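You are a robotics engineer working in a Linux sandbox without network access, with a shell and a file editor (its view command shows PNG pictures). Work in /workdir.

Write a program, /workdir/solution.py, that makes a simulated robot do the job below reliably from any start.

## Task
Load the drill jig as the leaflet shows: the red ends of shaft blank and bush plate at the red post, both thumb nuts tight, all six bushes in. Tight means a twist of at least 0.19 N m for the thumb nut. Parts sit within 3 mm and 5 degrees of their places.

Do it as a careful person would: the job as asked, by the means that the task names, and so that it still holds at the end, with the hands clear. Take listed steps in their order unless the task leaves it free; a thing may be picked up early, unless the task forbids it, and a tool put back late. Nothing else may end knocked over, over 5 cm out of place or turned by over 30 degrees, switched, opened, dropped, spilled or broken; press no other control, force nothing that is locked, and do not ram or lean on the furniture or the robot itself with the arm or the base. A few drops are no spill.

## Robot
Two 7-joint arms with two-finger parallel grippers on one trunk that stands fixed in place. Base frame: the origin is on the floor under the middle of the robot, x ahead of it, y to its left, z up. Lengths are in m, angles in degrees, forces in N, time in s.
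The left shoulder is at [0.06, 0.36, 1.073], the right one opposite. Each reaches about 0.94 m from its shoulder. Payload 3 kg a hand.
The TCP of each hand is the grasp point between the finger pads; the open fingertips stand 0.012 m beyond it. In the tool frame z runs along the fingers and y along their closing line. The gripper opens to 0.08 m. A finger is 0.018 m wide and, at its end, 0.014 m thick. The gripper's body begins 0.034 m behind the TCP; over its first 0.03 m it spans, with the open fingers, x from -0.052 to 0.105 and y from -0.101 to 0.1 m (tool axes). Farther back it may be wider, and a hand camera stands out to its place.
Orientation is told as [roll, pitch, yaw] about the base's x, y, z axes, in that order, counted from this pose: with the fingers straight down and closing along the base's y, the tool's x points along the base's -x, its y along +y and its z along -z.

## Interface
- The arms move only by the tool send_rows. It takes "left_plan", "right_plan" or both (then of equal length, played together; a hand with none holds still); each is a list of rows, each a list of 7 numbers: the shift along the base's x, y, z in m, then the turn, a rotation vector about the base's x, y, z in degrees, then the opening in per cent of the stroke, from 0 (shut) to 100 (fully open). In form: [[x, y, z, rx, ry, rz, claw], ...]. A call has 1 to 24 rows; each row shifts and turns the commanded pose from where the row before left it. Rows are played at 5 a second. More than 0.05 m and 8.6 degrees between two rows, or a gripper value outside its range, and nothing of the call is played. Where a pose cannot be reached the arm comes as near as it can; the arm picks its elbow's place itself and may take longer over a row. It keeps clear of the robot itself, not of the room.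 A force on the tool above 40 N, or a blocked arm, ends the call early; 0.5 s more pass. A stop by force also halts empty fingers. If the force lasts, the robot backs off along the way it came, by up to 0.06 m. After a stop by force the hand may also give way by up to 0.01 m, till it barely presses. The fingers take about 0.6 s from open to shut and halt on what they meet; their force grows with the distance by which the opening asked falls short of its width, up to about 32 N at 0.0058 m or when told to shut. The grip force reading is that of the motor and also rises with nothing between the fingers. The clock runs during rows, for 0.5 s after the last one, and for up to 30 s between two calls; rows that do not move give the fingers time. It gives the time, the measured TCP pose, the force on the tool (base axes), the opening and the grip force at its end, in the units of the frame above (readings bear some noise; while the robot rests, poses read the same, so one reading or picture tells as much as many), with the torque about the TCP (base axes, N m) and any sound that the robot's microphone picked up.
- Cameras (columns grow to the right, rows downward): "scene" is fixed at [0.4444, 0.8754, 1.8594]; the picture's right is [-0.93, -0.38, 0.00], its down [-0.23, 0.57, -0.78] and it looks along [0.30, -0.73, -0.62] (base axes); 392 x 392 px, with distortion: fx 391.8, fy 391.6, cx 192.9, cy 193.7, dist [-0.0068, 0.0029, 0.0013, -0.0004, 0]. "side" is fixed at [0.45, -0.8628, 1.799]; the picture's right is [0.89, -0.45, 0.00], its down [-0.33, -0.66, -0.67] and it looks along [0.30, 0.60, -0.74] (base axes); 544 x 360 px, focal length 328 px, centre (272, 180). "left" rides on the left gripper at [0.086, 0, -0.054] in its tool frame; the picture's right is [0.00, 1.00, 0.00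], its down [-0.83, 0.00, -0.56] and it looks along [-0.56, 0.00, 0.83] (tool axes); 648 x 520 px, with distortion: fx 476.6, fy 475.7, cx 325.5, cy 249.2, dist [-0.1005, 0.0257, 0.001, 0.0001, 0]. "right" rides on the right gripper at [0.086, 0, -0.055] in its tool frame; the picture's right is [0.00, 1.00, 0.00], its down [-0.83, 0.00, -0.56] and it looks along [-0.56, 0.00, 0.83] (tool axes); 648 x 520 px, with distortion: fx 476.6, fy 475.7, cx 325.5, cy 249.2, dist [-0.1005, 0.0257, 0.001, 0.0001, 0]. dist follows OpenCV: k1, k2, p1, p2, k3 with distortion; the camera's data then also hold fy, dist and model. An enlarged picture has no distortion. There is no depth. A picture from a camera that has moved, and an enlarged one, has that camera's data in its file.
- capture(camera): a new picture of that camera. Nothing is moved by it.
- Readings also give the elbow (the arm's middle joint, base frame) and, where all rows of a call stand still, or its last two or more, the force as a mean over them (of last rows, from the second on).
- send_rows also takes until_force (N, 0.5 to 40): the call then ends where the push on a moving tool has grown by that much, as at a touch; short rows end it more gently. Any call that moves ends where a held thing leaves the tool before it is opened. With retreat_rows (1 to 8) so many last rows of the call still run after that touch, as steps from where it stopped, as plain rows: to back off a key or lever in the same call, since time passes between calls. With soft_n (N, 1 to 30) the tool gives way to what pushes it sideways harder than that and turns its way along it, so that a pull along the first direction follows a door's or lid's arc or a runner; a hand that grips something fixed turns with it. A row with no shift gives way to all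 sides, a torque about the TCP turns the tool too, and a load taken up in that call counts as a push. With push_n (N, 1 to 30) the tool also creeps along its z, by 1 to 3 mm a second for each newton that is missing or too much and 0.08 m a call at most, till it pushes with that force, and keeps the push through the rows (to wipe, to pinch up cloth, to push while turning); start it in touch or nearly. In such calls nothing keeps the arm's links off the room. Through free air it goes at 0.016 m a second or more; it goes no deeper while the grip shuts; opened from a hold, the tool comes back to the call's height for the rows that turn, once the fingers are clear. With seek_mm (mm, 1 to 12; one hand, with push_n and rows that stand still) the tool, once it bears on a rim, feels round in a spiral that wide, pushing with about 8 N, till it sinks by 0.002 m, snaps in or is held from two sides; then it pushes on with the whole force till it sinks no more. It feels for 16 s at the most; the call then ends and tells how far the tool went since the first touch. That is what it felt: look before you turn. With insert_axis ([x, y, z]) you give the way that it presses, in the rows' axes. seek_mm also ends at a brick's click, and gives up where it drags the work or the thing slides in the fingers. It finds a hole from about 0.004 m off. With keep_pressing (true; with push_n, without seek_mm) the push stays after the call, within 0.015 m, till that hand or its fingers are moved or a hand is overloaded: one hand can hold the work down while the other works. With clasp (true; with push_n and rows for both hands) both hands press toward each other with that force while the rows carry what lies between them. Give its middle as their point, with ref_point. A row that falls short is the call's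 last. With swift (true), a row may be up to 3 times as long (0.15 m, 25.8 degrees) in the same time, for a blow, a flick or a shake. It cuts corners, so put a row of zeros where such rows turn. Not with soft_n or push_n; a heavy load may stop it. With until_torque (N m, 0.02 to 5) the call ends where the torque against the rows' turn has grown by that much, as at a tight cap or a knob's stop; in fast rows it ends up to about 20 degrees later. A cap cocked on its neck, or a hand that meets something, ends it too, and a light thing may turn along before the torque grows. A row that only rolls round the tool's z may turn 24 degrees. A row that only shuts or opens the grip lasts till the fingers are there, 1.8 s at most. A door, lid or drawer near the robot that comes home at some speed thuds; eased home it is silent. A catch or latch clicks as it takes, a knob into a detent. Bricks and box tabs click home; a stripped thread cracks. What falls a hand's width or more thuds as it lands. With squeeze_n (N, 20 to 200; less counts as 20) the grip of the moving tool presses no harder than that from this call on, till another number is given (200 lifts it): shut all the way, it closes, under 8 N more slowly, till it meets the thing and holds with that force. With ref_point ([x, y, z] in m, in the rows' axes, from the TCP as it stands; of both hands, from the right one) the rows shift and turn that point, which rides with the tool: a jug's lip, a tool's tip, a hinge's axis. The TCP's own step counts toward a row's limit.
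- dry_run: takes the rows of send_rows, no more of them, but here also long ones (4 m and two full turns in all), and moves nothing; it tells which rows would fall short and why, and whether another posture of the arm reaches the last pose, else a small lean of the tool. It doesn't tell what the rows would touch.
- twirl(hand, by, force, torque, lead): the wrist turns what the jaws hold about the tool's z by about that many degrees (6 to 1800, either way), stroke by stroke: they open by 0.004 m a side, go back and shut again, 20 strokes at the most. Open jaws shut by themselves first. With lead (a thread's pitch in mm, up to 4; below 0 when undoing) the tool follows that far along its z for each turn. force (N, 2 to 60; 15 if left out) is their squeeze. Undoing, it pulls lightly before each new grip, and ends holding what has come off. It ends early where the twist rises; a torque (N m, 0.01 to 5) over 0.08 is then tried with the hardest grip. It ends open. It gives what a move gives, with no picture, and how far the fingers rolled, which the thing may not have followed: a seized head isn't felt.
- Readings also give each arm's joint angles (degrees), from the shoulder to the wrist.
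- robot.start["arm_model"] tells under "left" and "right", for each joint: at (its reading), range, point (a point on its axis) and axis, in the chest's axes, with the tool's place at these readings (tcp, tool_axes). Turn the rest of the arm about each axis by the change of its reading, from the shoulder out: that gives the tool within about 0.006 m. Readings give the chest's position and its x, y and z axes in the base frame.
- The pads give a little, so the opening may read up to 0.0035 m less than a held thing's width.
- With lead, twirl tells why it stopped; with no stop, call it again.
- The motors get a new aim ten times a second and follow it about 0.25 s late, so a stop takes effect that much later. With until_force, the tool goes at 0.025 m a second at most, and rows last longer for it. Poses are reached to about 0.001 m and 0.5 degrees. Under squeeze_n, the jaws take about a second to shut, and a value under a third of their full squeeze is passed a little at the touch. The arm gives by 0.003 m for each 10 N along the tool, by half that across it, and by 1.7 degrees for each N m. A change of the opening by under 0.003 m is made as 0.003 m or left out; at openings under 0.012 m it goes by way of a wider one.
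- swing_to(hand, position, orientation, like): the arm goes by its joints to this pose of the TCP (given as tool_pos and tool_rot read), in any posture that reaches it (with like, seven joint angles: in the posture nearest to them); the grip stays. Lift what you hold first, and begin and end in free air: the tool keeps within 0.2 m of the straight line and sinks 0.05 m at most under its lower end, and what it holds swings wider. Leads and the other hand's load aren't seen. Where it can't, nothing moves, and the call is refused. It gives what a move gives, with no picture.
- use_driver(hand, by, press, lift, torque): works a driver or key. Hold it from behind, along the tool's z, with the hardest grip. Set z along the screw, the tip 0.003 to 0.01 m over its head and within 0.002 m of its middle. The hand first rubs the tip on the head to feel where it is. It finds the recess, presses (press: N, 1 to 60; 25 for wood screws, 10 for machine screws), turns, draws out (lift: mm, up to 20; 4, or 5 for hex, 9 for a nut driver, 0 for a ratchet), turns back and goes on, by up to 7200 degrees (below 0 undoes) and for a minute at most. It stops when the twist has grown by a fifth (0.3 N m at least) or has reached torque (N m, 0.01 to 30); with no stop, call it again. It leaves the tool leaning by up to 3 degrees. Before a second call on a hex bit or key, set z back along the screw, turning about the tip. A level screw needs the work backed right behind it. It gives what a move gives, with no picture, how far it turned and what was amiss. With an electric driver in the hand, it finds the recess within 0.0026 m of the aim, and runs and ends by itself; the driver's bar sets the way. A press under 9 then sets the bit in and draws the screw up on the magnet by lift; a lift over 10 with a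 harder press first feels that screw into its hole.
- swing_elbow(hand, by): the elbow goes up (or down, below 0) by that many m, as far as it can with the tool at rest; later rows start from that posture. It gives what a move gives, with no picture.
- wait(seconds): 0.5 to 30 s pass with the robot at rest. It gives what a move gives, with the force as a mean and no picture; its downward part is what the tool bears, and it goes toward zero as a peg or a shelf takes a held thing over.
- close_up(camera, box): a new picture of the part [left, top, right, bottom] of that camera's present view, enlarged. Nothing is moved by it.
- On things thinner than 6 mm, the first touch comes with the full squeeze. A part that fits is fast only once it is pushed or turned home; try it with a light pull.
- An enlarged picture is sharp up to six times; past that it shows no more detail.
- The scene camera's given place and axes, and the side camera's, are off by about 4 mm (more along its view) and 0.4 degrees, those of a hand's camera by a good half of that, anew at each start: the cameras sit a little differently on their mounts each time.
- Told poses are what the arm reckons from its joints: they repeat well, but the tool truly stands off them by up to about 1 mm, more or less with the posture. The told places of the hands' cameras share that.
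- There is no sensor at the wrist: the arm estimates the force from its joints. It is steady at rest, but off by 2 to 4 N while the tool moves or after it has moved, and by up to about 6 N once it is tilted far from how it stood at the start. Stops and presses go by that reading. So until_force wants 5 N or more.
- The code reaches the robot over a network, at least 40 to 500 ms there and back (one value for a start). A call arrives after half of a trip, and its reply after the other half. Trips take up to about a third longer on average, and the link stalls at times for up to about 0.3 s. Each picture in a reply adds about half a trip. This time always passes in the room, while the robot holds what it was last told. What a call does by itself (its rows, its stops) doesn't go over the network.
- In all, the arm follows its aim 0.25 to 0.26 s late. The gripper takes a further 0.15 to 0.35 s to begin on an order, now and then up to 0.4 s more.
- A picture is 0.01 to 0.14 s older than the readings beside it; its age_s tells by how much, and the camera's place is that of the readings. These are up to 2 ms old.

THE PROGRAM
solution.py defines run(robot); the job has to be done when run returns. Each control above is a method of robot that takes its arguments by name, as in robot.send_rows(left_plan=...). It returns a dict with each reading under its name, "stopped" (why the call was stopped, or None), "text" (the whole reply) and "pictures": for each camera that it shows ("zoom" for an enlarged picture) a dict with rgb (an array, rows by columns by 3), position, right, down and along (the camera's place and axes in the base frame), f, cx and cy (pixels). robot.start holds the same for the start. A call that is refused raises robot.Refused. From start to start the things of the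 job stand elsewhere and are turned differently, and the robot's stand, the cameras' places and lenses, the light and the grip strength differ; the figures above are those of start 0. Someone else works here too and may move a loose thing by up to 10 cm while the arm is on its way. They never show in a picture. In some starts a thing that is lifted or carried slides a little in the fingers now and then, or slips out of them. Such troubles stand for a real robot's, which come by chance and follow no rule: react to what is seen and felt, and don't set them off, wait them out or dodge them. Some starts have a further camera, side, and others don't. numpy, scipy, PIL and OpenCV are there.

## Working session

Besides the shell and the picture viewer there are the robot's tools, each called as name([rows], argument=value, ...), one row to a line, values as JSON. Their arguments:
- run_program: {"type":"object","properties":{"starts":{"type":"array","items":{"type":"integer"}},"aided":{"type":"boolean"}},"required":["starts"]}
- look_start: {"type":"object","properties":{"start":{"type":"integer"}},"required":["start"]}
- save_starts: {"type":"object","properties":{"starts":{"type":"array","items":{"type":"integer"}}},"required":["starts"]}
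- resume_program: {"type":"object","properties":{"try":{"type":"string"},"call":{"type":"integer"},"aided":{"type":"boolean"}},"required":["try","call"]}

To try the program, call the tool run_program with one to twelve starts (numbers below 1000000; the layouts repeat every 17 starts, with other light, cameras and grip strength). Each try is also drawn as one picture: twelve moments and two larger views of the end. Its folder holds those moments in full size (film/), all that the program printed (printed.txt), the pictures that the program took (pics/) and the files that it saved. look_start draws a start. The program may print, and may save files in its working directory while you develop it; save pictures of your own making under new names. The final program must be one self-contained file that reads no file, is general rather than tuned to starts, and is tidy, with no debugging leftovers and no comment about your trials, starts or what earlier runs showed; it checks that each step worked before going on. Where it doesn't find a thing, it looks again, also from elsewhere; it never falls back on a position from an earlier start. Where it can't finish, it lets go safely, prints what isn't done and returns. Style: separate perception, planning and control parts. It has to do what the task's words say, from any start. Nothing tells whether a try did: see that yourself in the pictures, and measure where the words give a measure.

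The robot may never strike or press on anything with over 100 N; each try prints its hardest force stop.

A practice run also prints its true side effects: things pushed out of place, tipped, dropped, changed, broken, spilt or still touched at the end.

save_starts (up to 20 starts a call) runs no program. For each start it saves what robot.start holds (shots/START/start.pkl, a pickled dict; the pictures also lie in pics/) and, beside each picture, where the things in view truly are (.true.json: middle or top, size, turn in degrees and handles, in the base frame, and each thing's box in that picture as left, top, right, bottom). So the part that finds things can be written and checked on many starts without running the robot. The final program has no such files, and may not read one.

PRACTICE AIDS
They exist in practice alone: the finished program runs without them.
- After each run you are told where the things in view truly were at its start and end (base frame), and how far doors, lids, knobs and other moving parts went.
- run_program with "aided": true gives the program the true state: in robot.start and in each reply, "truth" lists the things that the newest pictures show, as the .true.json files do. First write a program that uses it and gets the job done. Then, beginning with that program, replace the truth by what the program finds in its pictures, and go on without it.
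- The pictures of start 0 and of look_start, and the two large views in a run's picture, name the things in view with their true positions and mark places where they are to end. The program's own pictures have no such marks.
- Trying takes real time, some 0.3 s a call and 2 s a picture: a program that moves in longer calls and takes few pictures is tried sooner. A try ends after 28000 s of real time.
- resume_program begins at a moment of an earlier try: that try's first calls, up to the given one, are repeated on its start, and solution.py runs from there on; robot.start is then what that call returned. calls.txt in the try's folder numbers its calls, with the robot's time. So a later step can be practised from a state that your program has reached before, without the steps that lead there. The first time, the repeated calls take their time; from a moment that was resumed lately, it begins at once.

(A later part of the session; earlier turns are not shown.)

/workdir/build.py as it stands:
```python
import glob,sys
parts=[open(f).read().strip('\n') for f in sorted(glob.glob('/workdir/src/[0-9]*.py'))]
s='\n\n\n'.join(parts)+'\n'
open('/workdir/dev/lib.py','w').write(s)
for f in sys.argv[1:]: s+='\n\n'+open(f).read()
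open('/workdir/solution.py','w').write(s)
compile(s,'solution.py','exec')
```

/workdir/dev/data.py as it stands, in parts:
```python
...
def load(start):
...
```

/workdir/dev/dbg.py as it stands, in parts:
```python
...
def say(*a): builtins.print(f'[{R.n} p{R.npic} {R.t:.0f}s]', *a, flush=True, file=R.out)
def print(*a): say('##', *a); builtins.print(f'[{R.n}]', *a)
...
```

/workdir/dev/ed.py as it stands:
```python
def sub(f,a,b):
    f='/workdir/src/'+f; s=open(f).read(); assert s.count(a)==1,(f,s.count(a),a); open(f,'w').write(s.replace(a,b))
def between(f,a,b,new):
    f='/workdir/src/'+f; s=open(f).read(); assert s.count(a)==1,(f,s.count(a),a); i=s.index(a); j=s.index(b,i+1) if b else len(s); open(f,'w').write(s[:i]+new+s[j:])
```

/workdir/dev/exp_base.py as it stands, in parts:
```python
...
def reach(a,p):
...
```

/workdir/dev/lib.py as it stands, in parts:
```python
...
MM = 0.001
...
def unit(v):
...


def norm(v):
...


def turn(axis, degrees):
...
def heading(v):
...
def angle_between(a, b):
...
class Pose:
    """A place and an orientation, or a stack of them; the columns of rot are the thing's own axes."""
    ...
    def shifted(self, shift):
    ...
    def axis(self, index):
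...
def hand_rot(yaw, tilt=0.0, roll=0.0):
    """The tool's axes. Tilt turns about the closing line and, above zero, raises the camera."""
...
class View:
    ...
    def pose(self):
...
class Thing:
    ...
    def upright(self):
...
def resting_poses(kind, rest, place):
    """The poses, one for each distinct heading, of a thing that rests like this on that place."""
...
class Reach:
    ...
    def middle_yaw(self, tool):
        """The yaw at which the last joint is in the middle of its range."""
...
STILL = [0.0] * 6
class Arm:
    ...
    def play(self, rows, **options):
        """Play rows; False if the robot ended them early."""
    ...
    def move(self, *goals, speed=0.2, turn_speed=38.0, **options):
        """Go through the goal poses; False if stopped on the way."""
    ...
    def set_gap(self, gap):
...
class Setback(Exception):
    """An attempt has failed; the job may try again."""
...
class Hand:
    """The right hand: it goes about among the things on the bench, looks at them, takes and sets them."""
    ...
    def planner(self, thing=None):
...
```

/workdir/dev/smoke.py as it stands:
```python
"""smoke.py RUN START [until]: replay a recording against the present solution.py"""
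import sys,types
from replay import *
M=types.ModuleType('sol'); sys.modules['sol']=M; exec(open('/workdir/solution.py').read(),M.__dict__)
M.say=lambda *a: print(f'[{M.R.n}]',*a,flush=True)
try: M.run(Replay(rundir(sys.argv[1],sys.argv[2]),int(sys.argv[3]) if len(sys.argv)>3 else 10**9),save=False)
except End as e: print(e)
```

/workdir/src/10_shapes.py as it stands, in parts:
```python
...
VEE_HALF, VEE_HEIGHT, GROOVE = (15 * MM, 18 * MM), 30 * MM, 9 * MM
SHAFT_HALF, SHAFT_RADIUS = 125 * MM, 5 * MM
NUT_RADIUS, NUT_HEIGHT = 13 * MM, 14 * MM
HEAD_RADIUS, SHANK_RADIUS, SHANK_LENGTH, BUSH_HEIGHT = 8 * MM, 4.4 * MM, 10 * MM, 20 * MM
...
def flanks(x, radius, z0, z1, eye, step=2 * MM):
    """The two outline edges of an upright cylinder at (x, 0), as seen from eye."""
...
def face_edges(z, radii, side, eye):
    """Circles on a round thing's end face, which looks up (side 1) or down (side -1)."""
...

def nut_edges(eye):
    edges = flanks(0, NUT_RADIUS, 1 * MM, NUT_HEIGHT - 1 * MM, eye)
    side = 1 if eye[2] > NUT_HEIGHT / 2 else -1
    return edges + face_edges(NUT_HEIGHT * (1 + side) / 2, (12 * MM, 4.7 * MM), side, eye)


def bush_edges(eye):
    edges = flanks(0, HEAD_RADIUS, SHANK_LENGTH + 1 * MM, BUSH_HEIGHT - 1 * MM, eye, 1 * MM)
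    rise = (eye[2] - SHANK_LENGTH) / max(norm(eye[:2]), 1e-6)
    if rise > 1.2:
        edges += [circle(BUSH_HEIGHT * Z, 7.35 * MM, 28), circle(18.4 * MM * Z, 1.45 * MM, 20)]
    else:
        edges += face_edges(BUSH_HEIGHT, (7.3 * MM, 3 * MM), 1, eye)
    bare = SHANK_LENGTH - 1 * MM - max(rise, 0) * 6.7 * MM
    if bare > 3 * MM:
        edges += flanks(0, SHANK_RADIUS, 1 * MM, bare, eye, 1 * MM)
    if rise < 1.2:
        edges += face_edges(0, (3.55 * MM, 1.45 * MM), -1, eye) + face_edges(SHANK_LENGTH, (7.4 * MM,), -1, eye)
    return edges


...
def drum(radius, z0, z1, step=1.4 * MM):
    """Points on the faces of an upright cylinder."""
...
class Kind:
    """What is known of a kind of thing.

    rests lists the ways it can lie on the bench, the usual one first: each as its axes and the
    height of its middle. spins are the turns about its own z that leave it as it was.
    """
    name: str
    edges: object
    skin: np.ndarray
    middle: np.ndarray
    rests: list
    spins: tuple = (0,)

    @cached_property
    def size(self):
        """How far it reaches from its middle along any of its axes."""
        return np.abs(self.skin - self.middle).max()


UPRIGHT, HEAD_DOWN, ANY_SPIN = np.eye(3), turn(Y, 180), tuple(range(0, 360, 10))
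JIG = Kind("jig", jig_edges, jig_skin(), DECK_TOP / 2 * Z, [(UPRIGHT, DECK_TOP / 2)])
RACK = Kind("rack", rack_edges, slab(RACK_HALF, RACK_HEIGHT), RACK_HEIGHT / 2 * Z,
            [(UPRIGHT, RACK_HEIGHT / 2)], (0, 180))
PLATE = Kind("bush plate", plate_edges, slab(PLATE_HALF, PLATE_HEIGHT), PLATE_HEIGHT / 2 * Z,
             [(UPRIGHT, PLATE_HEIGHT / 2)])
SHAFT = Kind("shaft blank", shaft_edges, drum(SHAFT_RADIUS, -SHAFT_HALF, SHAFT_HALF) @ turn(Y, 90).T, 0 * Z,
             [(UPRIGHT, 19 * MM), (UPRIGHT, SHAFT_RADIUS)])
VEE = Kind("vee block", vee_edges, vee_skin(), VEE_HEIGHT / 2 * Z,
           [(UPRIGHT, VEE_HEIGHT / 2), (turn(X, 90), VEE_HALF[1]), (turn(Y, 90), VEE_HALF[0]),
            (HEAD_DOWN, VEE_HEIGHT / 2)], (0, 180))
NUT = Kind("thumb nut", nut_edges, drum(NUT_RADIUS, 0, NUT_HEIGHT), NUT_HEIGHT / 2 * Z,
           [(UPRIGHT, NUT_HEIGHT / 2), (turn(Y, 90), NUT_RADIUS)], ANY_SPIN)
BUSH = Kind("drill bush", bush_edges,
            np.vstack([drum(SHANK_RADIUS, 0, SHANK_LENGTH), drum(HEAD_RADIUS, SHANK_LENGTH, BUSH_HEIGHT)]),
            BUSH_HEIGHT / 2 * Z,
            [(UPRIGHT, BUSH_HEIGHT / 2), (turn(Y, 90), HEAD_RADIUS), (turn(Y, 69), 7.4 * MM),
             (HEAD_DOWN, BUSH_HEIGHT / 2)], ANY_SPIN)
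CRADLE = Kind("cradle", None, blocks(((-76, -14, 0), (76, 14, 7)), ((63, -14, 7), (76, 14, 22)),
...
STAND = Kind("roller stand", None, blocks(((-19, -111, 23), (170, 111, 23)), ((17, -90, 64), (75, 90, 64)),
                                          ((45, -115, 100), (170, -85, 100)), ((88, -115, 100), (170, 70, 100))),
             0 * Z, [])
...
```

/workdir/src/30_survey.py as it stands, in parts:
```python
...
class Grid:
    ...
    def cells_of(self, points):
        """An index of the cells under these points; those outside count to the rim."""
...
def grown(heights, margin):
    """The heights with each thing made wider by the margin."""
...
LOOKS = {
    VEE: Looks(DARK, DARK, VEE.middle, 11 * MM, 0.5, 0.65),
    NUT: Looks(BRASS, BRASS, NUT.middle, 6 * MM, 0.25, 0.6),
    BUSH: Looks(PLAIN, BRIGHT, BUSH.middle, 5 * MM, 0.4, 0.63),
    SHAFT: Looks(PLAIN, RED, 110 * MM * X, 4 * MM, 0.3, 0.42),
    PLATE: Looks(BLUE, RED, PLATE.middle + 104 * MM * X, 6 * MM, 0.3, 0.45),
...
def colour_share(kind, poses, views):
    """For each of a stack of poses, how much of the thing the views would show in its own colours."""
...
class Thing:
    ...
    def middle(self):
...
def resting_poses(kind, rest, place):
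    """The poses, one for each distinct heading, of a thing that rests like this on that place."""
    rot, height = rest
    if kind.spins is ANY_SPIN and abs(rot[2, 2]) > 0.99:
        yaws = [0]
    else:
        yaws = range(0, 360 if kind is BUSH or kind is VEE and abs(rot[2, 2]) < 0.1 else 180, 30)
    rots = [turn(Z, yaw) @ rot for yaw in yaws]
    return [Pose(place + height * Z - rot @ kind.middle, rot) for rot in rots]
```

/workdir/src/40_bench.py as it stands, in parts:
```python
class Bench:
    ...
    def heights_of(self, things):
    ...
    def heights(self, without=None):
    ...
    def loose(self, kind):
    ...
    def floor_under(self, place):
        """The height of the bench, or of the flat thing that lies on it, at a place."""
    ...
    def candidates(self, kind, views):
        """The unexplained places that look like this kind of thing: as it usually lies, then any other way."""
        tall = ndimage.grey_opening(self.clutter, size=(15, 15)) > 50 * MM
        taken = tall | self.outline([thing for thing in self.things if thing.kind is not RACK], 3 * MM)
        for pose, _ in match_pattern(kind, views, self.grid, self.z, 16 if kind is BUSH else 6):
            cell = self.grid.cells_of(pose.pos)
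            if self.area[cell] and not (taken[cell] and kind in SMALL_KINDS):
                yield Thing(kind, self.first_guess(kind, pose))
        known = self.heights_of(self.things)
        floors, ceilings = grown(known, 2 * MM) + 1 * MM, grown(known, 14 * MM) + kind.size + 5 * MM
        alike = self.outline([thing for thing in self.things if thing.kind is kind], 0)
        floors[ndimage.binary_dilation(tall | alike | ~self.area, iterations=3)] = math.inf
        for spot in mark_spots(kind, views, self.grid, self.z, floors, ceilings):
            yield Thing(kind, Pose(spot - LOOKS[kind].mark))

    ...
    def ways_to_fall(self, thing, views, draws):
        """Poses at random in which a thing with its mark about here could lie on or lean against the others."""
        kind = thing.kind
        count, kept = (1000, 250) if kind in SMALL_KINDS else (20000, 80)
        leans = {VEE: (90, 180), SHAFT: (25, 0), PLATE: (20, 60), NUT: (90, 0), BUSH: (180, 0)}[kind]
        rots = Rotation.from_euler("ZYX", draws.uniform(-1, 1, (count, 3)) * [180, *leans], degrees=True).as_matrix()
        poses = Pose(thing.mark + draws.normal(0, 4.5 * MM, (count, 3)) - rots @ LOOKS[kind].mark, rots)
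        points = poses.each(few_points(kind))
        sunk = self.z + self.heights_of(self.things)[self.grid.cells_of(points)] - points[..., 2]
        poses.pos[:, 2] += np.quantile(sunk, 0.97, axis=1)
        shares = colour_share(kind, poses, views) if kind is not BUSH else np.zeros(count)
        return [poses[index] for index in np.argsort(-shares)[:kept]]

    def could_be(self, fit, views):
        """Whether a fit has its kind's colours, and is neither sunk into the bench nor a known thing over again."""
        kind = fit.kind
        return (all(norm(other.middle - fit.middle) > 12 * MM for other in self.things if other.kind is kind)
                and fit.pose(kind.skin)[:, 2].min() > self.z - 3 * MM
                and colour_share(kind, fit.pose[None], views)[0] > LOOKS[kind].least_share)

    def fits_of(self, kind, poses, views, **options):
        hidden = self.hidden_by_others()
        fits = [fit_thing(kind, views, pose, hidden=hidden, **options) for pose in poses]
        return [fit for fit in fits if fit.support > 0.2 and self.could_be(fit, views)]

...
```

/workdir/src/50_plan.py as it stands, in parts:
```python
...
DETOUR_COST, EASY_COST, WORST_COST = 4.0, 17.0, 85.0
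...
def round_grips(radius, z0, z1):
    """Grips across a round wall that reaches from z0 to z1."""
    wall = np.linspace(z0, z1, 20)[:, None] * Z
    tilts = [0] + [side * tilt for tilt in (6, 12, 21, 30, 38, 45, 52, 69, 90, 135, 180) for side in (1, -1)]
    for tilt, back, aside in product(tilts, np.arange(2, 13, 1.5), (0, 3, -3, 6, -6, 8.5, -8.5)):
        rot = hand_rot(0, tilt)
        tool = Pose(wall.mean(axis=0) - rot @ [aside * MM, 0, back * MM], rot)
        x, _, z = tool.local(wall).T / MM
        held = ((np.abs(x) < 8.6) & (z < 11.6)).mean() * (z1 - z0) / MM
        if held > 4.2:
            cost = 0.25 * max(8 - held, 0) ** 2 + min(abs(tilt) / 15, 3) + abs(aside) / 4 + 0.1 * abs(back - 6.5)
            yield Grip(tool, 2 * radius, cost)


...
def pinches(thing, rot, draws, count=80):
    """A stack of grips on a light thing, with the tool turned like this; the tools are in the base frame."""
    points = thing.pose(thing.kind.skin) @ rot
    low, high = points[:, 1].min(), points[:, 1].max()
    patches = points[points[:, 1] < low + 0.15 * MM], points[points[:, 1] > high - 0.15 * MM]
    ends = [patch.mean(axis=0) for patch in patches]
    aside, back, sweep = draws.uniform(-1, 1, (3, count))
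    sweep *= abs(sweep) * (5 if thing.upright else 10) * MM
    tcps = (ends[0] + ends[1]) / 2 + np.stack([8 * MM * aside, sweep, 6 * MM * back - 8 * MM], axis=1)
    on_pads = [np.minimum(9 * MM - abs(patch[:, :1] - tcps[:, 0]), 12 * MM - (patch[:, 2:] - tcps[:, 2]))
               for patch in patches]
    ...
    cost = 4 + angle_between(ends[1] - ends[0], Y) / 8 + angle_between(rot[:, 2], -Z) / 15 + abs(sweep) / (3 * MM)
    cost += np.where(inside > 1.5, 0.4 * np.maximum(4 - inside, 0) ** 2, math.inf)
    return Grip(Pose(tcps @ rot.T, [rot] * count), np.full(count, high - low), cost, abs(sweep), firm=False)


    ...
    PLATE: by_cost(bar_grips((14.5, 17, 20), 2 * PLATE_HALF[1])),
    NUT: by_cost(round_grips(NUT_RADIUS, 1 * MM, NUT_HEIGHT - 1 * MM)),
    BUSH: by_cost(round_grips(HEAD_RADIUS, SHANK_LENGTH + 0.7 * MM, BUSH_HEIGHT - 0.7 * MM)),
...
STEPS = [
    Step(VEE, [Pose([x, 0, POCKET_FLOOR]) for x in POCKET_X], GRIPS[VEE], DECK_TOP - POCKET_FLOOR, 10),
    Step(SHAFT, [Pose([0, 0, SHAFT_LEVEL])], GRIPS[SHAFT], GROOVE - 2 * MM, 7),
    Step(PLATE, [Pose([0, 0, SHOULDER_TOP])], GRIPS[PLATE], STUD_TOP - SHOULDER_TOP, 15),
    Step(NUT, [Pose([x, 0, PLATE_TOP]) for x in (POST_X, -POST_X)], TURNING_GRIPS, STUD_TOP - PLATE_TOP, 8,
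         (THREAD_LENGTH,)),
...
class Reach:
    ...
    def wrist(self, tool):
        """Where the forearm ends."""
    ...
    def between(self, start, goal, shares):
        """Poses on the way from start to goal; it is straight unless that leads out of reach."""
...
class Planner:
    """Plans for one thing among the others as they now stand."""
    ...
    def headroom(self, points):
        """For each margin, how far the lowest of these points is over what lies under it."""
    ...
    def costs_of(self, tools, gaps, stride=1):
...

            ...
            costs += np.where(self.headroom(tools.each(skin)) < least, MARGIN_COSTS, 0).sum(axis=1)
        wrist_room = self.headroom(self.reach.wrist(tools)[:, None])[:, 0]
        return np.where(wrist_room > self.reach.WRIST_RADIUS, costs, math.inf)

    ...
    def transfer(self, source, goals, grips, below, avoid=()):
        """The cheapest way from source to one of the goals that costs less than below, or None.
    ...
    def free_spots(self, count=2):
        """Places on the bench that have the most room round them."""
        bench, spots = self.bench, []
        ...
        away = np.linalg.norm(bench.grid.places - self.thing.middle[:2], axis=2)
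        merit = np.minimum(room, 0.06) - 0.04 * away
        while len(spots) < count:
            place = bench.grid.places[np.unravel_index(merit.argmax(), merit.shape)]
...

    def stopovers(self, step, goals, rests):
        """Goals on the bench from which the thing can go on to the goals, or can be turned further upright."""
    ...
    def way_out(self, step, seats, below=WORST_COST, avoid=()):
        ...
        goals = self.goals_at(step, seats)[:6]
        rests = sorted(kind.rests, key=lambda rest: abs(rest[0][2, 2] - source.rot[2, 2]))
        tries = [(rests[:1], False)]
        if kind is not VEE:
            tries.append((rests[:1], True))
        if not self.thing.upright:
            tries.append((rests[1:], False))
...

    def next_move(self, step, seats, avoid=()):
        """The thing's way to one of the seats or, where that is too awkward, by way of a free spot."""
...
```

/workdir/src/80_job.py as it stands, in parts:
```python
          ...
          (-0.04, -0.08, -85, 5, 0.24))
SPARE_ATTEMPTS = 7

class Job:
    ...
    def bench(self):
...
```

View /workdir/dev/t.png

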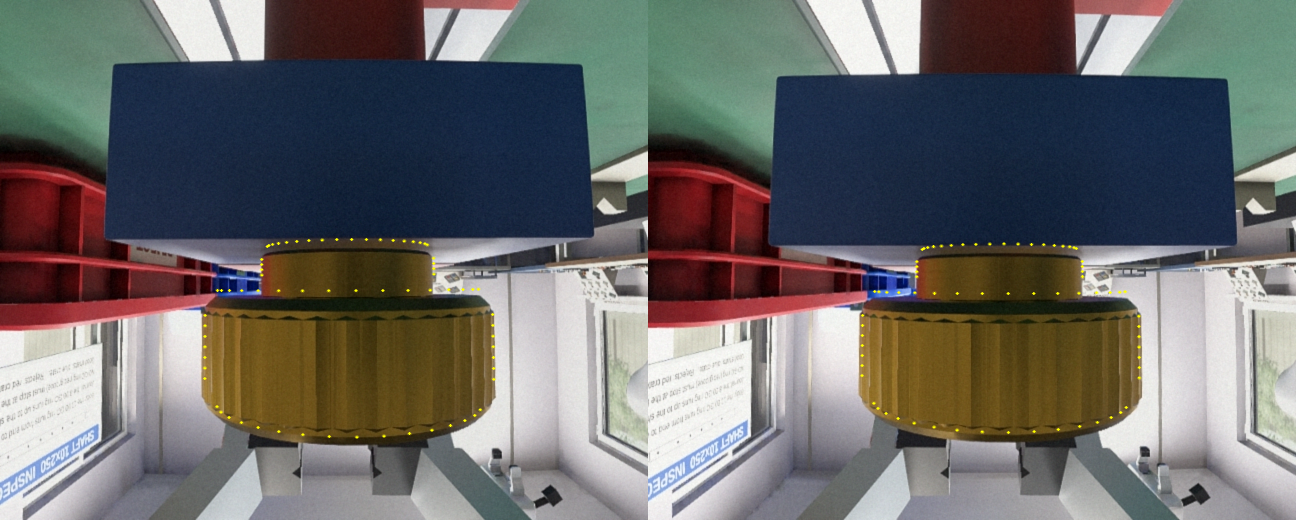

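```bash
cd /workdir && cp -r src src_v21 && cd dev && python3 - <<'EOF'
from ed import *
sub('10_shapes.py','NUT_RADIUS, NUT_HEIGHT = 13 * MM, 14 * MM','NUT_RADIUS, NUT_HEIGHT, HUB_RADIUS, HUB_HEIGHT = 13 * MM, 14 * MM, 8 * MM, 4 * MM')
between('10_shapes.py','def nut_edges(eye):','def bush_edges','''def nut_edges(eye):
    edges = flanks(0, NUT_RADIUS, HUB_HEIGHT + 1 * MM, NUT_HEIGHT - 1 * MM, eye, 1.3 * MM)
    rise = (eye[2] - HUB_HEIGHT) / max(norm(eye[:2]), 1e-6)
    if rise > -0.8:
        edges += face_edges(NUT_HEIGHT, (12 * MM, 4.7 * MM), 1, eye)
    if rise < 0.3:
        edges += flanks(0, HUB_RADIUS, 0.5 * MM, HUB_HEIGHT - 1 * MM, eye, 0.8 * MM)
        edges += face_edges(0, (7.6 * MM, 4.7 * MM), -1, eye) + face_edges(HUB_HEIGHT, (12 * MM,), -1, eye)
    return edges


''')
sub('10_shapes.py','''    height of its middle. spins are the turns about its own z that leave it as it was.
    """''','''    height of its middle. spins are the turns about its own z that leave it as it was. Let go at
    one of the slants, turns about its y, it tips over to the next way to lie.
    """''')
sub('10_shapes.py','''    spins: tuple = (0,)

''','''    spins: tuple = (0,)
    slants: tuple = ()

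''')
sub('10_shapes.py','''        return np.abs(self.skin - self.middle).max()
''','''        return np.abs(self.skin - self.middle).max()

    @cached_property
    def ways_to_let_go(self):
        rots = [turn(Y, slant) for slant in self.slants]
        return self.rests + [(rot, ((self.middle - self.skin) @ rot[2]).max()) for rot in rots]
''')
between('10_shapes.py','NUT = Kind(','BUSH = Kind(','''NUT = Kind("thumb nut", nut_edges,
           np.vstack([drum(HUB_RADIUS, 0, HUB_HEIGHT), drum(NUT_RADIUS, HUB_HEIGHT, NUT_HEIGHT)]),
           NUT_HEIGHT / 2 * Z,
           [(UPRIGHT, NUT_HEIGHT / 2), (turn(Y, 90), NUT_RADIUS), (HEAD_DOWN, NUT_HEIGHT / 2)], ANY_SPIN, (21, 104))
''')
sub('10_shapes.py','''             (HEAD_DOWN, BUSH_HEIGHT / 2)], ANY_SPIN)''','''             (HEAD_DOWN, BUSH_HEIGHT / 2)], ANY_SPIN, (111,))''')
sub('30_survey.py','''        yaws = range(0, 360 if kind is BUSH or kind is VEE and abs(rot[2, 2]) < 0.1 else 180, 30)''','''        yaws = range(0, 180 if abs(rot[2, 2]) > 0.99 else 360, 30)''')
sub('40_bench.py','leans = {VEE: (90, 180), SHAFT: (25, 0), PLATE: (20, 60), NUT: (90, 0), BUSH: (180, 0)}[kind]','leans = {VEE: (90, 180), SHAFT: (25, 0), PLATE: (20, 60)}.get(kind, (180, 0))')
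sub('40_bench.py','''        tall = ndimage.grey_opening(self.clutter, size=(15, 15)) > 50 * MM
''','''        stand = grown(self.heights_of(thing for thing in self.things if thing.kind is STAND), 8 * MM)
        tall = np.maximum(ndimage.grey_opening(self.clutter, size=(15, 15)), stand) > 50 * MM
''')
between('40_bench.py','    def could_be(','    def fits_of','''    def could_be(self, fit, views):
        """Whether a fit has its kind's colours, and is neither sunk into something nor a known thing over again."""
        kind = fit.kind
        return (all(norm(other.middle - fit.middle) > 12 * MM for other in self.things if other.kind is kind)
                and fit.pose(kind.skin)[:, 2].min() > self.z - 3 * MM
                and (kind is NUT or fit.middle[2] > self.floor_under(fit.middle) - 3 * MM)
                and colour_share(kind, fit.pose[None], views)[0] > LOOKS[kind].least_share)

''')
sub('50_plan.py','(6, 12, 21, 30, 38, 45, 52, 69, 90, 135, 180)','(6, 12, 21, 30, 38, 45, 52, 60, 69, 90, 135, 142, 150, 180)')
sub('50_plan.py','round_grips(NUT_RADIUS, 1 * MM, NUT_HEIGHT - 1 * MM)','round_grips(NUT_RADIUS, HUB_HEIGHT + 0.7 * MM, NUT_HEIGHT - 0.7 * MM)')
sub('50_plan.py','rests = sorted(kind.rests, key=','rests = sorted(kind.ways_to_let_go, key=')
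sub('50_plan.py','''        wrist_room = self.headroom(self.reach.wrist(tools)[:, None])[:, 0]
        return np.where(wrist_room > self.reach.WRIST_RADIUS, costs, math.inf)''','''        wrist_is_clear = self.headroom(self.reach.wrist(tools)[:, None])[:, 0] > self.reach.WRIST_RADIUS
        camera_looks_down = tools.rot[:, 2, 0] > -0.64
        return np.where(wrist_is_clear & camera_looks_down, costs, math.inf)''')
sub('80_job.py','SPARE_ATTEMPTS = 7','SPARE_ATTEMPTS = 12')
EOF
cd .. && python3 build.py && cd dev && python3 lint.py && cat > p4.py <<'EOF'
"""p4.py kind n seed: chains from random rests at random places"""
from p2 import *
def loaded(s,n):
    b=bench(s+17)
    for step in STEPS[:n]:
        for th,seat in zip(b.loose(step.kind),step.seats): th.pose=b.jig.pose@seat; th.seated=True
    return b
def settle(kind,pose):
    a=angle_between(pose.axis(2),Z)
    if kind is VEE or not any(abs(a-s)<2 for s in kind.slants): return pose
    rot,h=kind.rests[0] if a<45 else kind.rests[1]
    yaw=heading(pose.axis(2)); rot=turn(Z,yaw)@rot; m=pose(kind.middle)
    return Pose(np.array([m[0],m[1],ZZ+h])-rot@kind.middle,rot)
def chain(b,step,th):
    out=[]
    for k in range(5):
        t0=time.time(); t=Planner(b,R,th).next_move(step,step.seats)
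        if t is None: return out+['NONE']
        out.append('%s%.0f>%.0f(%.0fs)'%('' if t.grip.firm else 'p',t.cost,angle_between(t.target.axis(2),Z),time.time()-t0))
        if t.seat: return out+['ok']
        th.pose=settle(step.kind,t.target)
    return out+['LOOP']
if __name__=='__main__':
  n={'v':0,'n':3,'b':4}[sys.argv[1]]; step=STEPS[n]; kind=step.kind; rng=np.random.default_rng(int(sys.argv[3]))
  print(hand_rot(0,-45)[2,0])
  for i in range(int(sys.argv[2])):
    s=rng.integers(17); b=loaded(s,n); ZZ=b.z; th=b.loose(kind)[0]; rest=kind.rests[1+i%(len(kind.rests)-1)]
    H=grown(b.heights(th),1*MM); J=b.jig.pose.pos
    while True:
        p=J+[rng.uniform(-.17,.07),rng.uniform(-.26,.26),0]; rot=turn(Z,rng.uniform(0,360))@rest[0]
        th.pose=Pose(np.array([*p[:2],b.z+rest[1]])-rot@kind.middle,rot)
        if H[b.grid.cells_of(th.pose(kind.skin))].max()<2*MM and b.area[b.grid.cells_of(p)]: break
    print(s,np.round((p-J)*1000)[:2],'tilt %.0f'%angle_between(rot[:,2],Z),*chain(b,step,th),flush=True)
EOF
(timeout 550 python3 p4.py n 10 0 > a.txt 2>&1 &) ; timeout 550 python3 p4.py b 12 0; cat a.txt
```

```text
undefined []
unused []
long [1098]
-0.7071067811865475
14 [-105. -239.] tilt 90 10>69(51s) 7>0(1s) ok
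10 [ 25. 215.] tilt 69 p21>69(43s) 7>0(1s) ok
16 [-169.  186.] tilt 180 25>111(38s) 11>69(46s) 7>0(1s) ok
12 [   5. -169.] tilt 90 p46>90(45s) 10>69(49s) 7>0(2s) ok
0 [-98. -40.] tilt 69 10>69(11s) 7>0(1s) ok
9 [-140.   89.] tilt 180 p39>180(42s) 27>111(44s) 14>69(51s) 8>0(2s) ok
4 [ -77. -190.] tilt 90 10>69(53s) 7>0(2s) ok
10 [-44. -99.] tilt 69 10>0(1s) ok
-0.7071067811865475
14 [-105. -239.] tilt 90 4>21(10s) 1>0(0s) ok
10 [ 25. 215.] tilt 180 p59>180(9s) 25>104(10s) 37>90(10s) 37>90(11s) 37>90(11s) LOOP
16 [   5. -169.] tilt 90 p41>90(11s) 5>21(11s) 1>0(0s) ok
12 [-163. -195.] tilt 180 24>104(10s) 4>21(11s) 1>0(0s) ok
8 [65. 96.] tilt 90 p42>90(9s) 28>21(11s) 1>0(0s) ok
11 [-84.  37.] tilt 180 24>104(10s) 37>90(10s) 37>90(11s) 37>90(11s) 37>90(11s) LOOP
12 [-89. -56.] tilt 90 p38>90(11s) p38>90(11s) p38>90(11s) p38>90(11s) p38>90(11s) LOOP
10 [-115.   64.] tilt 180 27>104(10s) 37>90(10s) 37>90(10s) 37>90(11s) 37>90(11s) LOOP
6 [-62. 154.] tilt 90 p40>90(11s) 11>21(11s) 1>0(0s) ok
14 [ -82. -205.] tilt 180 24>104(12s) p38>90(12s) p38>90(12s) p38>90(13s) p38>90(13s) LOOP
```

```bash
cd /workdir/dev && python3 - <<'EOF'
from ed import *
between('50_plan.py','    def stopovers(','    def goals_at','''    def stopovers(self, step, goals, rests):
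        """Goals on the bench from which the thing can go on to the goals, or can be turned further upright.

        A thing on its side is easiest to raise if its top points toward the robot.
        """
        found = []
        for spot, rest in product(self.free_spots(), rests):
            for pose in resting_poses(step.kind, rest, spot):
                onward = pose.rot[2, 2] > -0.1 and self.transfer(pose, goals, step.grips, EASY_COST)
                gain = pose.rot[2, 2] - self.thing.pose.rot[2, 2]
                if onward:
                    found.append((onward.cost, pose, 0.0, None))
                elif gain > -0.1 and not self.thing.upright:
                    away = pose.axis(2)[:2] @ unit((spot - self.reach.shoulder)[:2])
                    found.append((EASY_COST * (1 if gain > 0.3 else 2) + 4 * (1 + away), pose, 0.0, None))
        return sorted(found, key=lambda goal: goal[0])

''')
EOF
cd .. && python3 build.py && cd dev && python3 lint.py && awk 'length>120{print FILENAME": "FNR": "$0}' ../src/*.py; (timeout 570 python3 p4.py n 14 0 > a.txt 2>&1 &) ; timeout 570 python3 p4.py v 15 0; cat a.txt
```

```text
undefined []
unused []
long [1098]
../src/50_plan.py: 64:     tilts = [0] + [side * tilt for tilt in (6, 12, 21, 30, 38, 45, 52, 60, 69, 90, 135, 142, 150, 180) for side in (1, -1)]
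-0.7071067811865475
14 [-105. -239.] tilt 90 18>0(21s) ok
10 [ 25. 215.] tilt 90 44>0(16s) 0>0(0s) ok
16 [ 69. 250.] tilt 180 64>180(16s) 39>90(20s) 23>0(19s) ok
12 [ -20. -216.] tilt 90 19>0(20s) ok
6 [ -89. -182.] tilt 90 16>0(20s) 0>0(0s) ok
13 [ 58. -21.] tilt 180 42>90(19s) 24>0(19s) ok
6 [  62. -252.] tilt 90 19>0(18s) ok
8 [  34. -184.] tilt 90 NONE
0 [  38. -229.] tilt 180 37>90(20s) 21>0(19s) ok
15 [ 37. 198.] tilt 90 NONE
10 [ 69. -96.] tilt 90 NONE
5 [ -44. -214.] tilt 180 34>90(18s) 21>0(18s) ok
0 [-168.  142.] tilt 90 32>0(15s) 0>0(0s) ok
9 [ -77. -227.] tilt 90 16>0(19s) 0>0(0s) ok
4 [-139. -222.] tilt 180 33>90(19s) 16>0(20s) 0>0(0s) ok
-0.7071067811865475
14 [-105. -239.] tilt 90 4>21(12s) 1>0(0s) ok
10 [ 25. 215.] tilt 180 p63>180(11s) 30>104(12s) p38>90(12s) 4>21(12s) 1>0(0s) ok
16 [   5. -169.] tilt 90 p42>90(12s) p38>90(12s) 11>21(12s) 1>0(0s) ok
12 [-163. -195.] tilt 180 24>104(12s) 4>21(12s) 1>0(0s) ok
8 [65. 96.] tilt 90 p42>90(10s) 6>21(11s) 1>0(0s) ok
11 [-84.  37.] tilt 180 31>104(11s) 37>90(12s) 4>21(11s) 1>0(0s) ok
12 [-89. -56.] tilt 90 p39>90(12s) 5>21(11s) 1>0(0s) ok
10 [-115.   64.] tilt 180 33>104(11s) p39>90(12s) 4>21(11s) 1>0(0s) ok
6 [-62. 154.] tilt 90 p41>90(11s) 10>21(11s) 1>0(0s) ok
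14 [ -82. -205.] tilt 180 25>104(10s) p38>90(10s) 4>21(11s) 1>0(0s) ok
12 [-68.  63.] tilt 90 17>21(10s) 1>0(0s) ok
15 [ 58. -21.] tilt 180 p44>180(9s) 24>104(10s) 4>21(11s) 1>0(0s) ok
6 [-142.  119.] tilt 90 9>21(11s) 1>0(0s) ok
8 [  62. -252.] tilt 180 26>104(10s) 4>21(11s) 1>0(0s) ok
```

```bash
cd /workdir/dev && python3 - <<'EOF'
from ed import *
sub('50_plan.py','''        tries = [(rests[:1], False)]
        if kind is not VEE:
            tries.append((rests[:1], True))
''','''        tries = [(rests[:1], False), (rests[:1], True)]
''')
sub('50_plan.py','''    cost += np.where(inside > 1.5, 0.4 * np.maximum(4 - inside, 0) ** 2, math.inf)
''','''    cost += np.where(inside > 1.5, 0.4 * np.maximum(4 - inside, 0) ** 2, math.inf) + 12 * (thing.kind is VEE)
''')
sub('50_plan.py','"""A stack of grips on a light thing,','"""A stack of grips on a small thing,')
sub('50_plan.py','''    tilts = [0] + [side * tilt for tilt in (6, 12, 21, 30, 38, 45, 52, 60, 69, 90, 135, 142, 150, 180) for side in (1, -1)]
    for tilt, back, aside in product(tilts, np.arange(2, 13, 1.5), (0, 3, -3, 6, -6, 8.5, -8.5)):
''','''    tilts = np.array([6, 12, 21, 30, 38, 45, 52, 60, 69, 90, 135, 142, 150])
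    for tilt, back, aside in product([0, *tilts, *-tilts, 180], np.arange(2, 13, 1.5), (0, 3, -3, 6, -6, 8.5, -8.5)):
''')
EOF
cd .. && python3 build.py && cd dev && python3 lint.py; (timeout 570 python3 p4.py v 12 1 > a.txt 2>&1 &) ; timeout 570 python3 p4.py v 11 0; cat a.txt
```

```text
undefined []
unused []
long []
-0.7071067811865475
14 [-105. -239.] tilt 90 18>0(34s) ok
10 [ 25. 215.] tilt 90 44>0(25s) 0>0(0s) ok
16 [ 69. 250.] tilt 180 p60>180(23s) 39>90(26s) 23>0(31s) ok
12 [ -20. -216.] tilt 90 19>0(32s) ok
6 [ -89. -182.] tilt 90 16>0(34s) 0>0(0s) ok
13 [ 58. -21.] tilt 180 42>90(27s) 24>0(34s) ok
6 [  62. -252.] tilt 90 19>0(32s) ok
8 [  34. -184.] tilt 90 NONE
0 [  38. -229.] tilt 180 37>90(29s) 21>0(33s) ok
15 [ 37. 198.] tilt 90 p55>90(26s) 48>90(30s) 48>90(32s) 48>90(32s) 48>90(32s) LOOP
-0.7071067811865475
8 [  58. -185.] tilt 90 p51>90(32s) 19>0(30s) ok
8 [-124.  157.] tilt 90 46>90(29s) 20>0(28s) 1>0(0s) ok
8 [-102. -148.] tilt 180 35>90(26s) 16>0(35s) 0>0(0s) ok
1 [ 23. 241.] tilt 90 49>90(28s) 19>0(34s) 0>0(0s) ok
0 [-111.  140.] tilt 90 48>90(29s) 16>0(36s) 0>0(0s) ok
8 [  69. -134.] tilt 180 52>180(26s) 33>90(29s) 16>0(35s) 0>0(0s) ok
5 [ -50. -220.] tilt 90 28>0(33s) 0>0(0s) ok
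1 [-119. -191.] tilt 90 16>0(35s) 0>0(0s) ok
4 [64. 65.] tilt 180 39>90(26s) 48>90(34s) 18>0(35s) ok
```

```bash
cd /workdir/dev && python3 - <<'EOF'
from ed import *
sub('10_shapes.py','''Let go at
    one of the slants, turns about its y, it tips over to the next way to lie.''','''Let go with
    its axes at one of the slants, it tips over to the next way to lie.''')
sub('10_shapes.py','''        rots = [turn(Y, slant) for slant in self.slants]
        return self.rests + [(rot, ((self.middle - self.skin) @ rot[2]).max()) for rot in rots]''','''        return self.rests + [(rot, ((self.middle - self.skin) @ rot[2]).max()) for rot in self.slants]''')
sub('10_shapes.py','''(HEAD_DOWN, NUT_HEIGHT / 2)], ANY_SPIN, (21, 104))''','''(HEAD_DOWN, NUT_HEIGHT / 2)], ANY_SPIN,
           (turn(Y, 21), turn(Y, 104)))''')
sub('10_shapes.py','ANY_SPIN, (111,))','ANY_SPIN, (turn(Y, 111),))')
sub('10_shapes.py','''(HEAD_DOWN, VEE_HEIGHT / 2)], (0, 180))''','''(HEAD_DOWN, VEE_HEIGHT / 2)], (0, 180), (turn(X, 15), turn(Y, 15), turn(X, 105)))''')
sub('50_plan.py','''        """Places on the bench that have the most room round them."""''','''        """Places on the bench, in easy reach, that have the most room round them."""''')
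sub('50_plan.py','''        merit = np.minimum(room, 0.06) - 0.04 * away
''','''        stretch = np.linalg.norm(bench.grid.places - self.reach.shoulder[:2], axis=2)
        merit = np.minimum(room, 0.06) - 0.04 * away - 0.15 * np.maximum(stretch - 0.58, 0)
''')
EOF
sed -i 's/if kind is VEE or not any(abs(a-s)<2 for s in kind.slants): return pose/if not any(abs(a-angle_between(s[:,2],Z))<2 for s in kind.slants): return pose/; s/    yaw=heading(pose.axis(2)); rot=turn(Z,yaw)@rot; m=pose(kind.middle)/    u=pose.axis(2); rot=shortest_turn(u,Z if a<45 else u*[1,1,0])@pose.rot; m=pose(kind.middle)/' p4.py
cd .. && python3 build.py && cd dev && python3 lint.py; (timeout 570 python3 p4.py b 12 1 > a.txt 2>&1 &) ; timeout 570 python3 p4.py v 11 0; cat a.txt
```

```text
undefined []
unused []
long []
-0.7071067811865475
14 [-105. -239.] tilt 90 18>0(34s) ok
10 [ 25. 215.] tilt 90 17>15(32s) 0>0(0s) ok
16 [ 69. 250.] tilt 180 60>105(27s) 19>0(32s) ok
12 [ -20. -216.] tilt 90 19>0(31s) ok
6 [ -89. -182.] tilt 90 13>15(33s) 0>0(0s) ok
13 [ 58. -21.] tilt 180 34>105(25s) 19>0(32s) ok
6 [  62. -252.] tilt 90 19>0(32s) ok
8 [  34. -184.] tilt 90 NONE
0 [  38. -229.] tilt 180 32>105(25s) 16>15(33s) 0>0(0s) ok
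15 [ 37. 198.] tilt 90 p54>90(31s) 16>15(33s) 0>0(0s) ok
10 [ 69. -96.] tilt 90 NONE
-0.7071067811865475
8 [  58. -185.] tilt 90 12>69(38s) 7>0(1s) ok
8 [-95. -40.] tilt 69 p11>69(28s) 7>0(2s) ok
4 [ -38. -246.] tilt 180 26>111(30s) 10>69(41s) 7>0(2s) ok
6 [-97. -24.] tilt 90 p39>90(34s) 10>69(35s) 7>0(1s) ok
6 [-121. -124.] tilt 69 13>0(2s) ok
6 [-103.   -8.] tilt 180 32>111(26s) p40>90(35s) 10>69(36s) 7>0(1s) ok
12 [-131.  244.] tilt 90 38>69(37s) 7>0(2s) ok
16 [-108.  177.] tilt 69 10>0(1s) ok
11 [  11. -183.] tilt 180 28>111(27s) 10>69(39s) 7>0(1s) ok
8 [ -57. -117.] tilt 90 13>69(35s) 7>0(1s) ok
```

```bash
cd /workdir/dev && cat > tumble.py <<'EOF'
import random
TUMBLE = {VEE: (0.4, 1), SHAFT: (0, 0), PLATE: (0, 0), NUT: (1.0, 2), BUSH: (0.5, 2)}
class T: rnd = None; done = {}; seen = set()
_take2 = Hand.take
def take2(s, thing, transfer):
    _take2(s, thing, transfer)
    T.rnd = T.rnd or random.Random(int(abs(s.arm.pose.pos[0]) * 1e7))
    k = thing.kind; p, most = TUMBLE[k]
    if transfer.seat is None or not thing.upright or T.rnd.random() > p or T.done.get(k, 0) >= most or T.seen == {k, 'last'}:
        T.seen = set(); return
    T.done[k] = T.done.get(k, 0) + 1; T.seen = {k, 'last'} if k is NUT and T.done[k] == 1 and False else set()
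    arm = s.arm; spot = s.planner(thing).free_spots(1)[0]
    yaw = arm.reach.middle_yaw(Pose(spot)) + 130
    arm.move(arm.aim.shifted(0.1 * Z), Pose(spot + 0.2 * Z, hand_rot(yaw, 80)))
    more = T.rnd.uniform(0, 32); axis = arm.aim.axis(1); g = s.load.gap
    arm.play([[0, 0, -0.008, *(axis * more / 8)]] * 8 + [STILL])
    say('DROP', k.name, (arm.pose @ s.load.hold)(k.middle) * 1000, 'tilt %.0f' % angle_between((arm.pose @ s.load.hold).axis(2), Z))
    where = arm.pose @ s.load.hold
    arm.set_gap(0.07); arm.set_gap(0.0)
    arm.play([[0, 0, 0.008, *(-axis * more / 8)]] * 8 + [STILL]); arm.aim = arm.pose
    arm.move(Pose(spot + 0.16 * Z, hand_rot(yaw - 90)))
    thing.pose, s.load = where, None
    raise Setback(f'the {k.name} was thrown')
Hand.take = take2
EOF
cd .. && python3 build.py dev/dbg.py && cd dev && timeout 500 python3 smoke.py 23 37 100 | tail -4 | cut -c1-200; cd .. && python3 build.py dev/dbg.py dev/tumble.py
```

```text
[93] recognise drill bush guess [599.5  82.2 808. ] -> None err [-34.5  52.2  -2. ] tilt 0 yaw 32.0 (11s)
[98] recognise drill bush guess [701.5 -99.8 811. ] -> drill bush [ 702.4 -105.9  806.7] up -0.07 s0.92 err [ 0.4  0.1 -1.3] tilt 90 yaw -8.0 col 0.76 (12s)
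[98] PLAN drill bush [695.2 -33.7 806.9] up 0.00 s0.89 err [ 0.2  0.3 -1.1] tilt 90 yaw -93.0 :: c8.4 g3.3 sw0 firm 1 seat None room4 sh0 pick [-4.  0.  0.] place [-60. -21.   0.] tool [-9.5 15. ]
end of record
```

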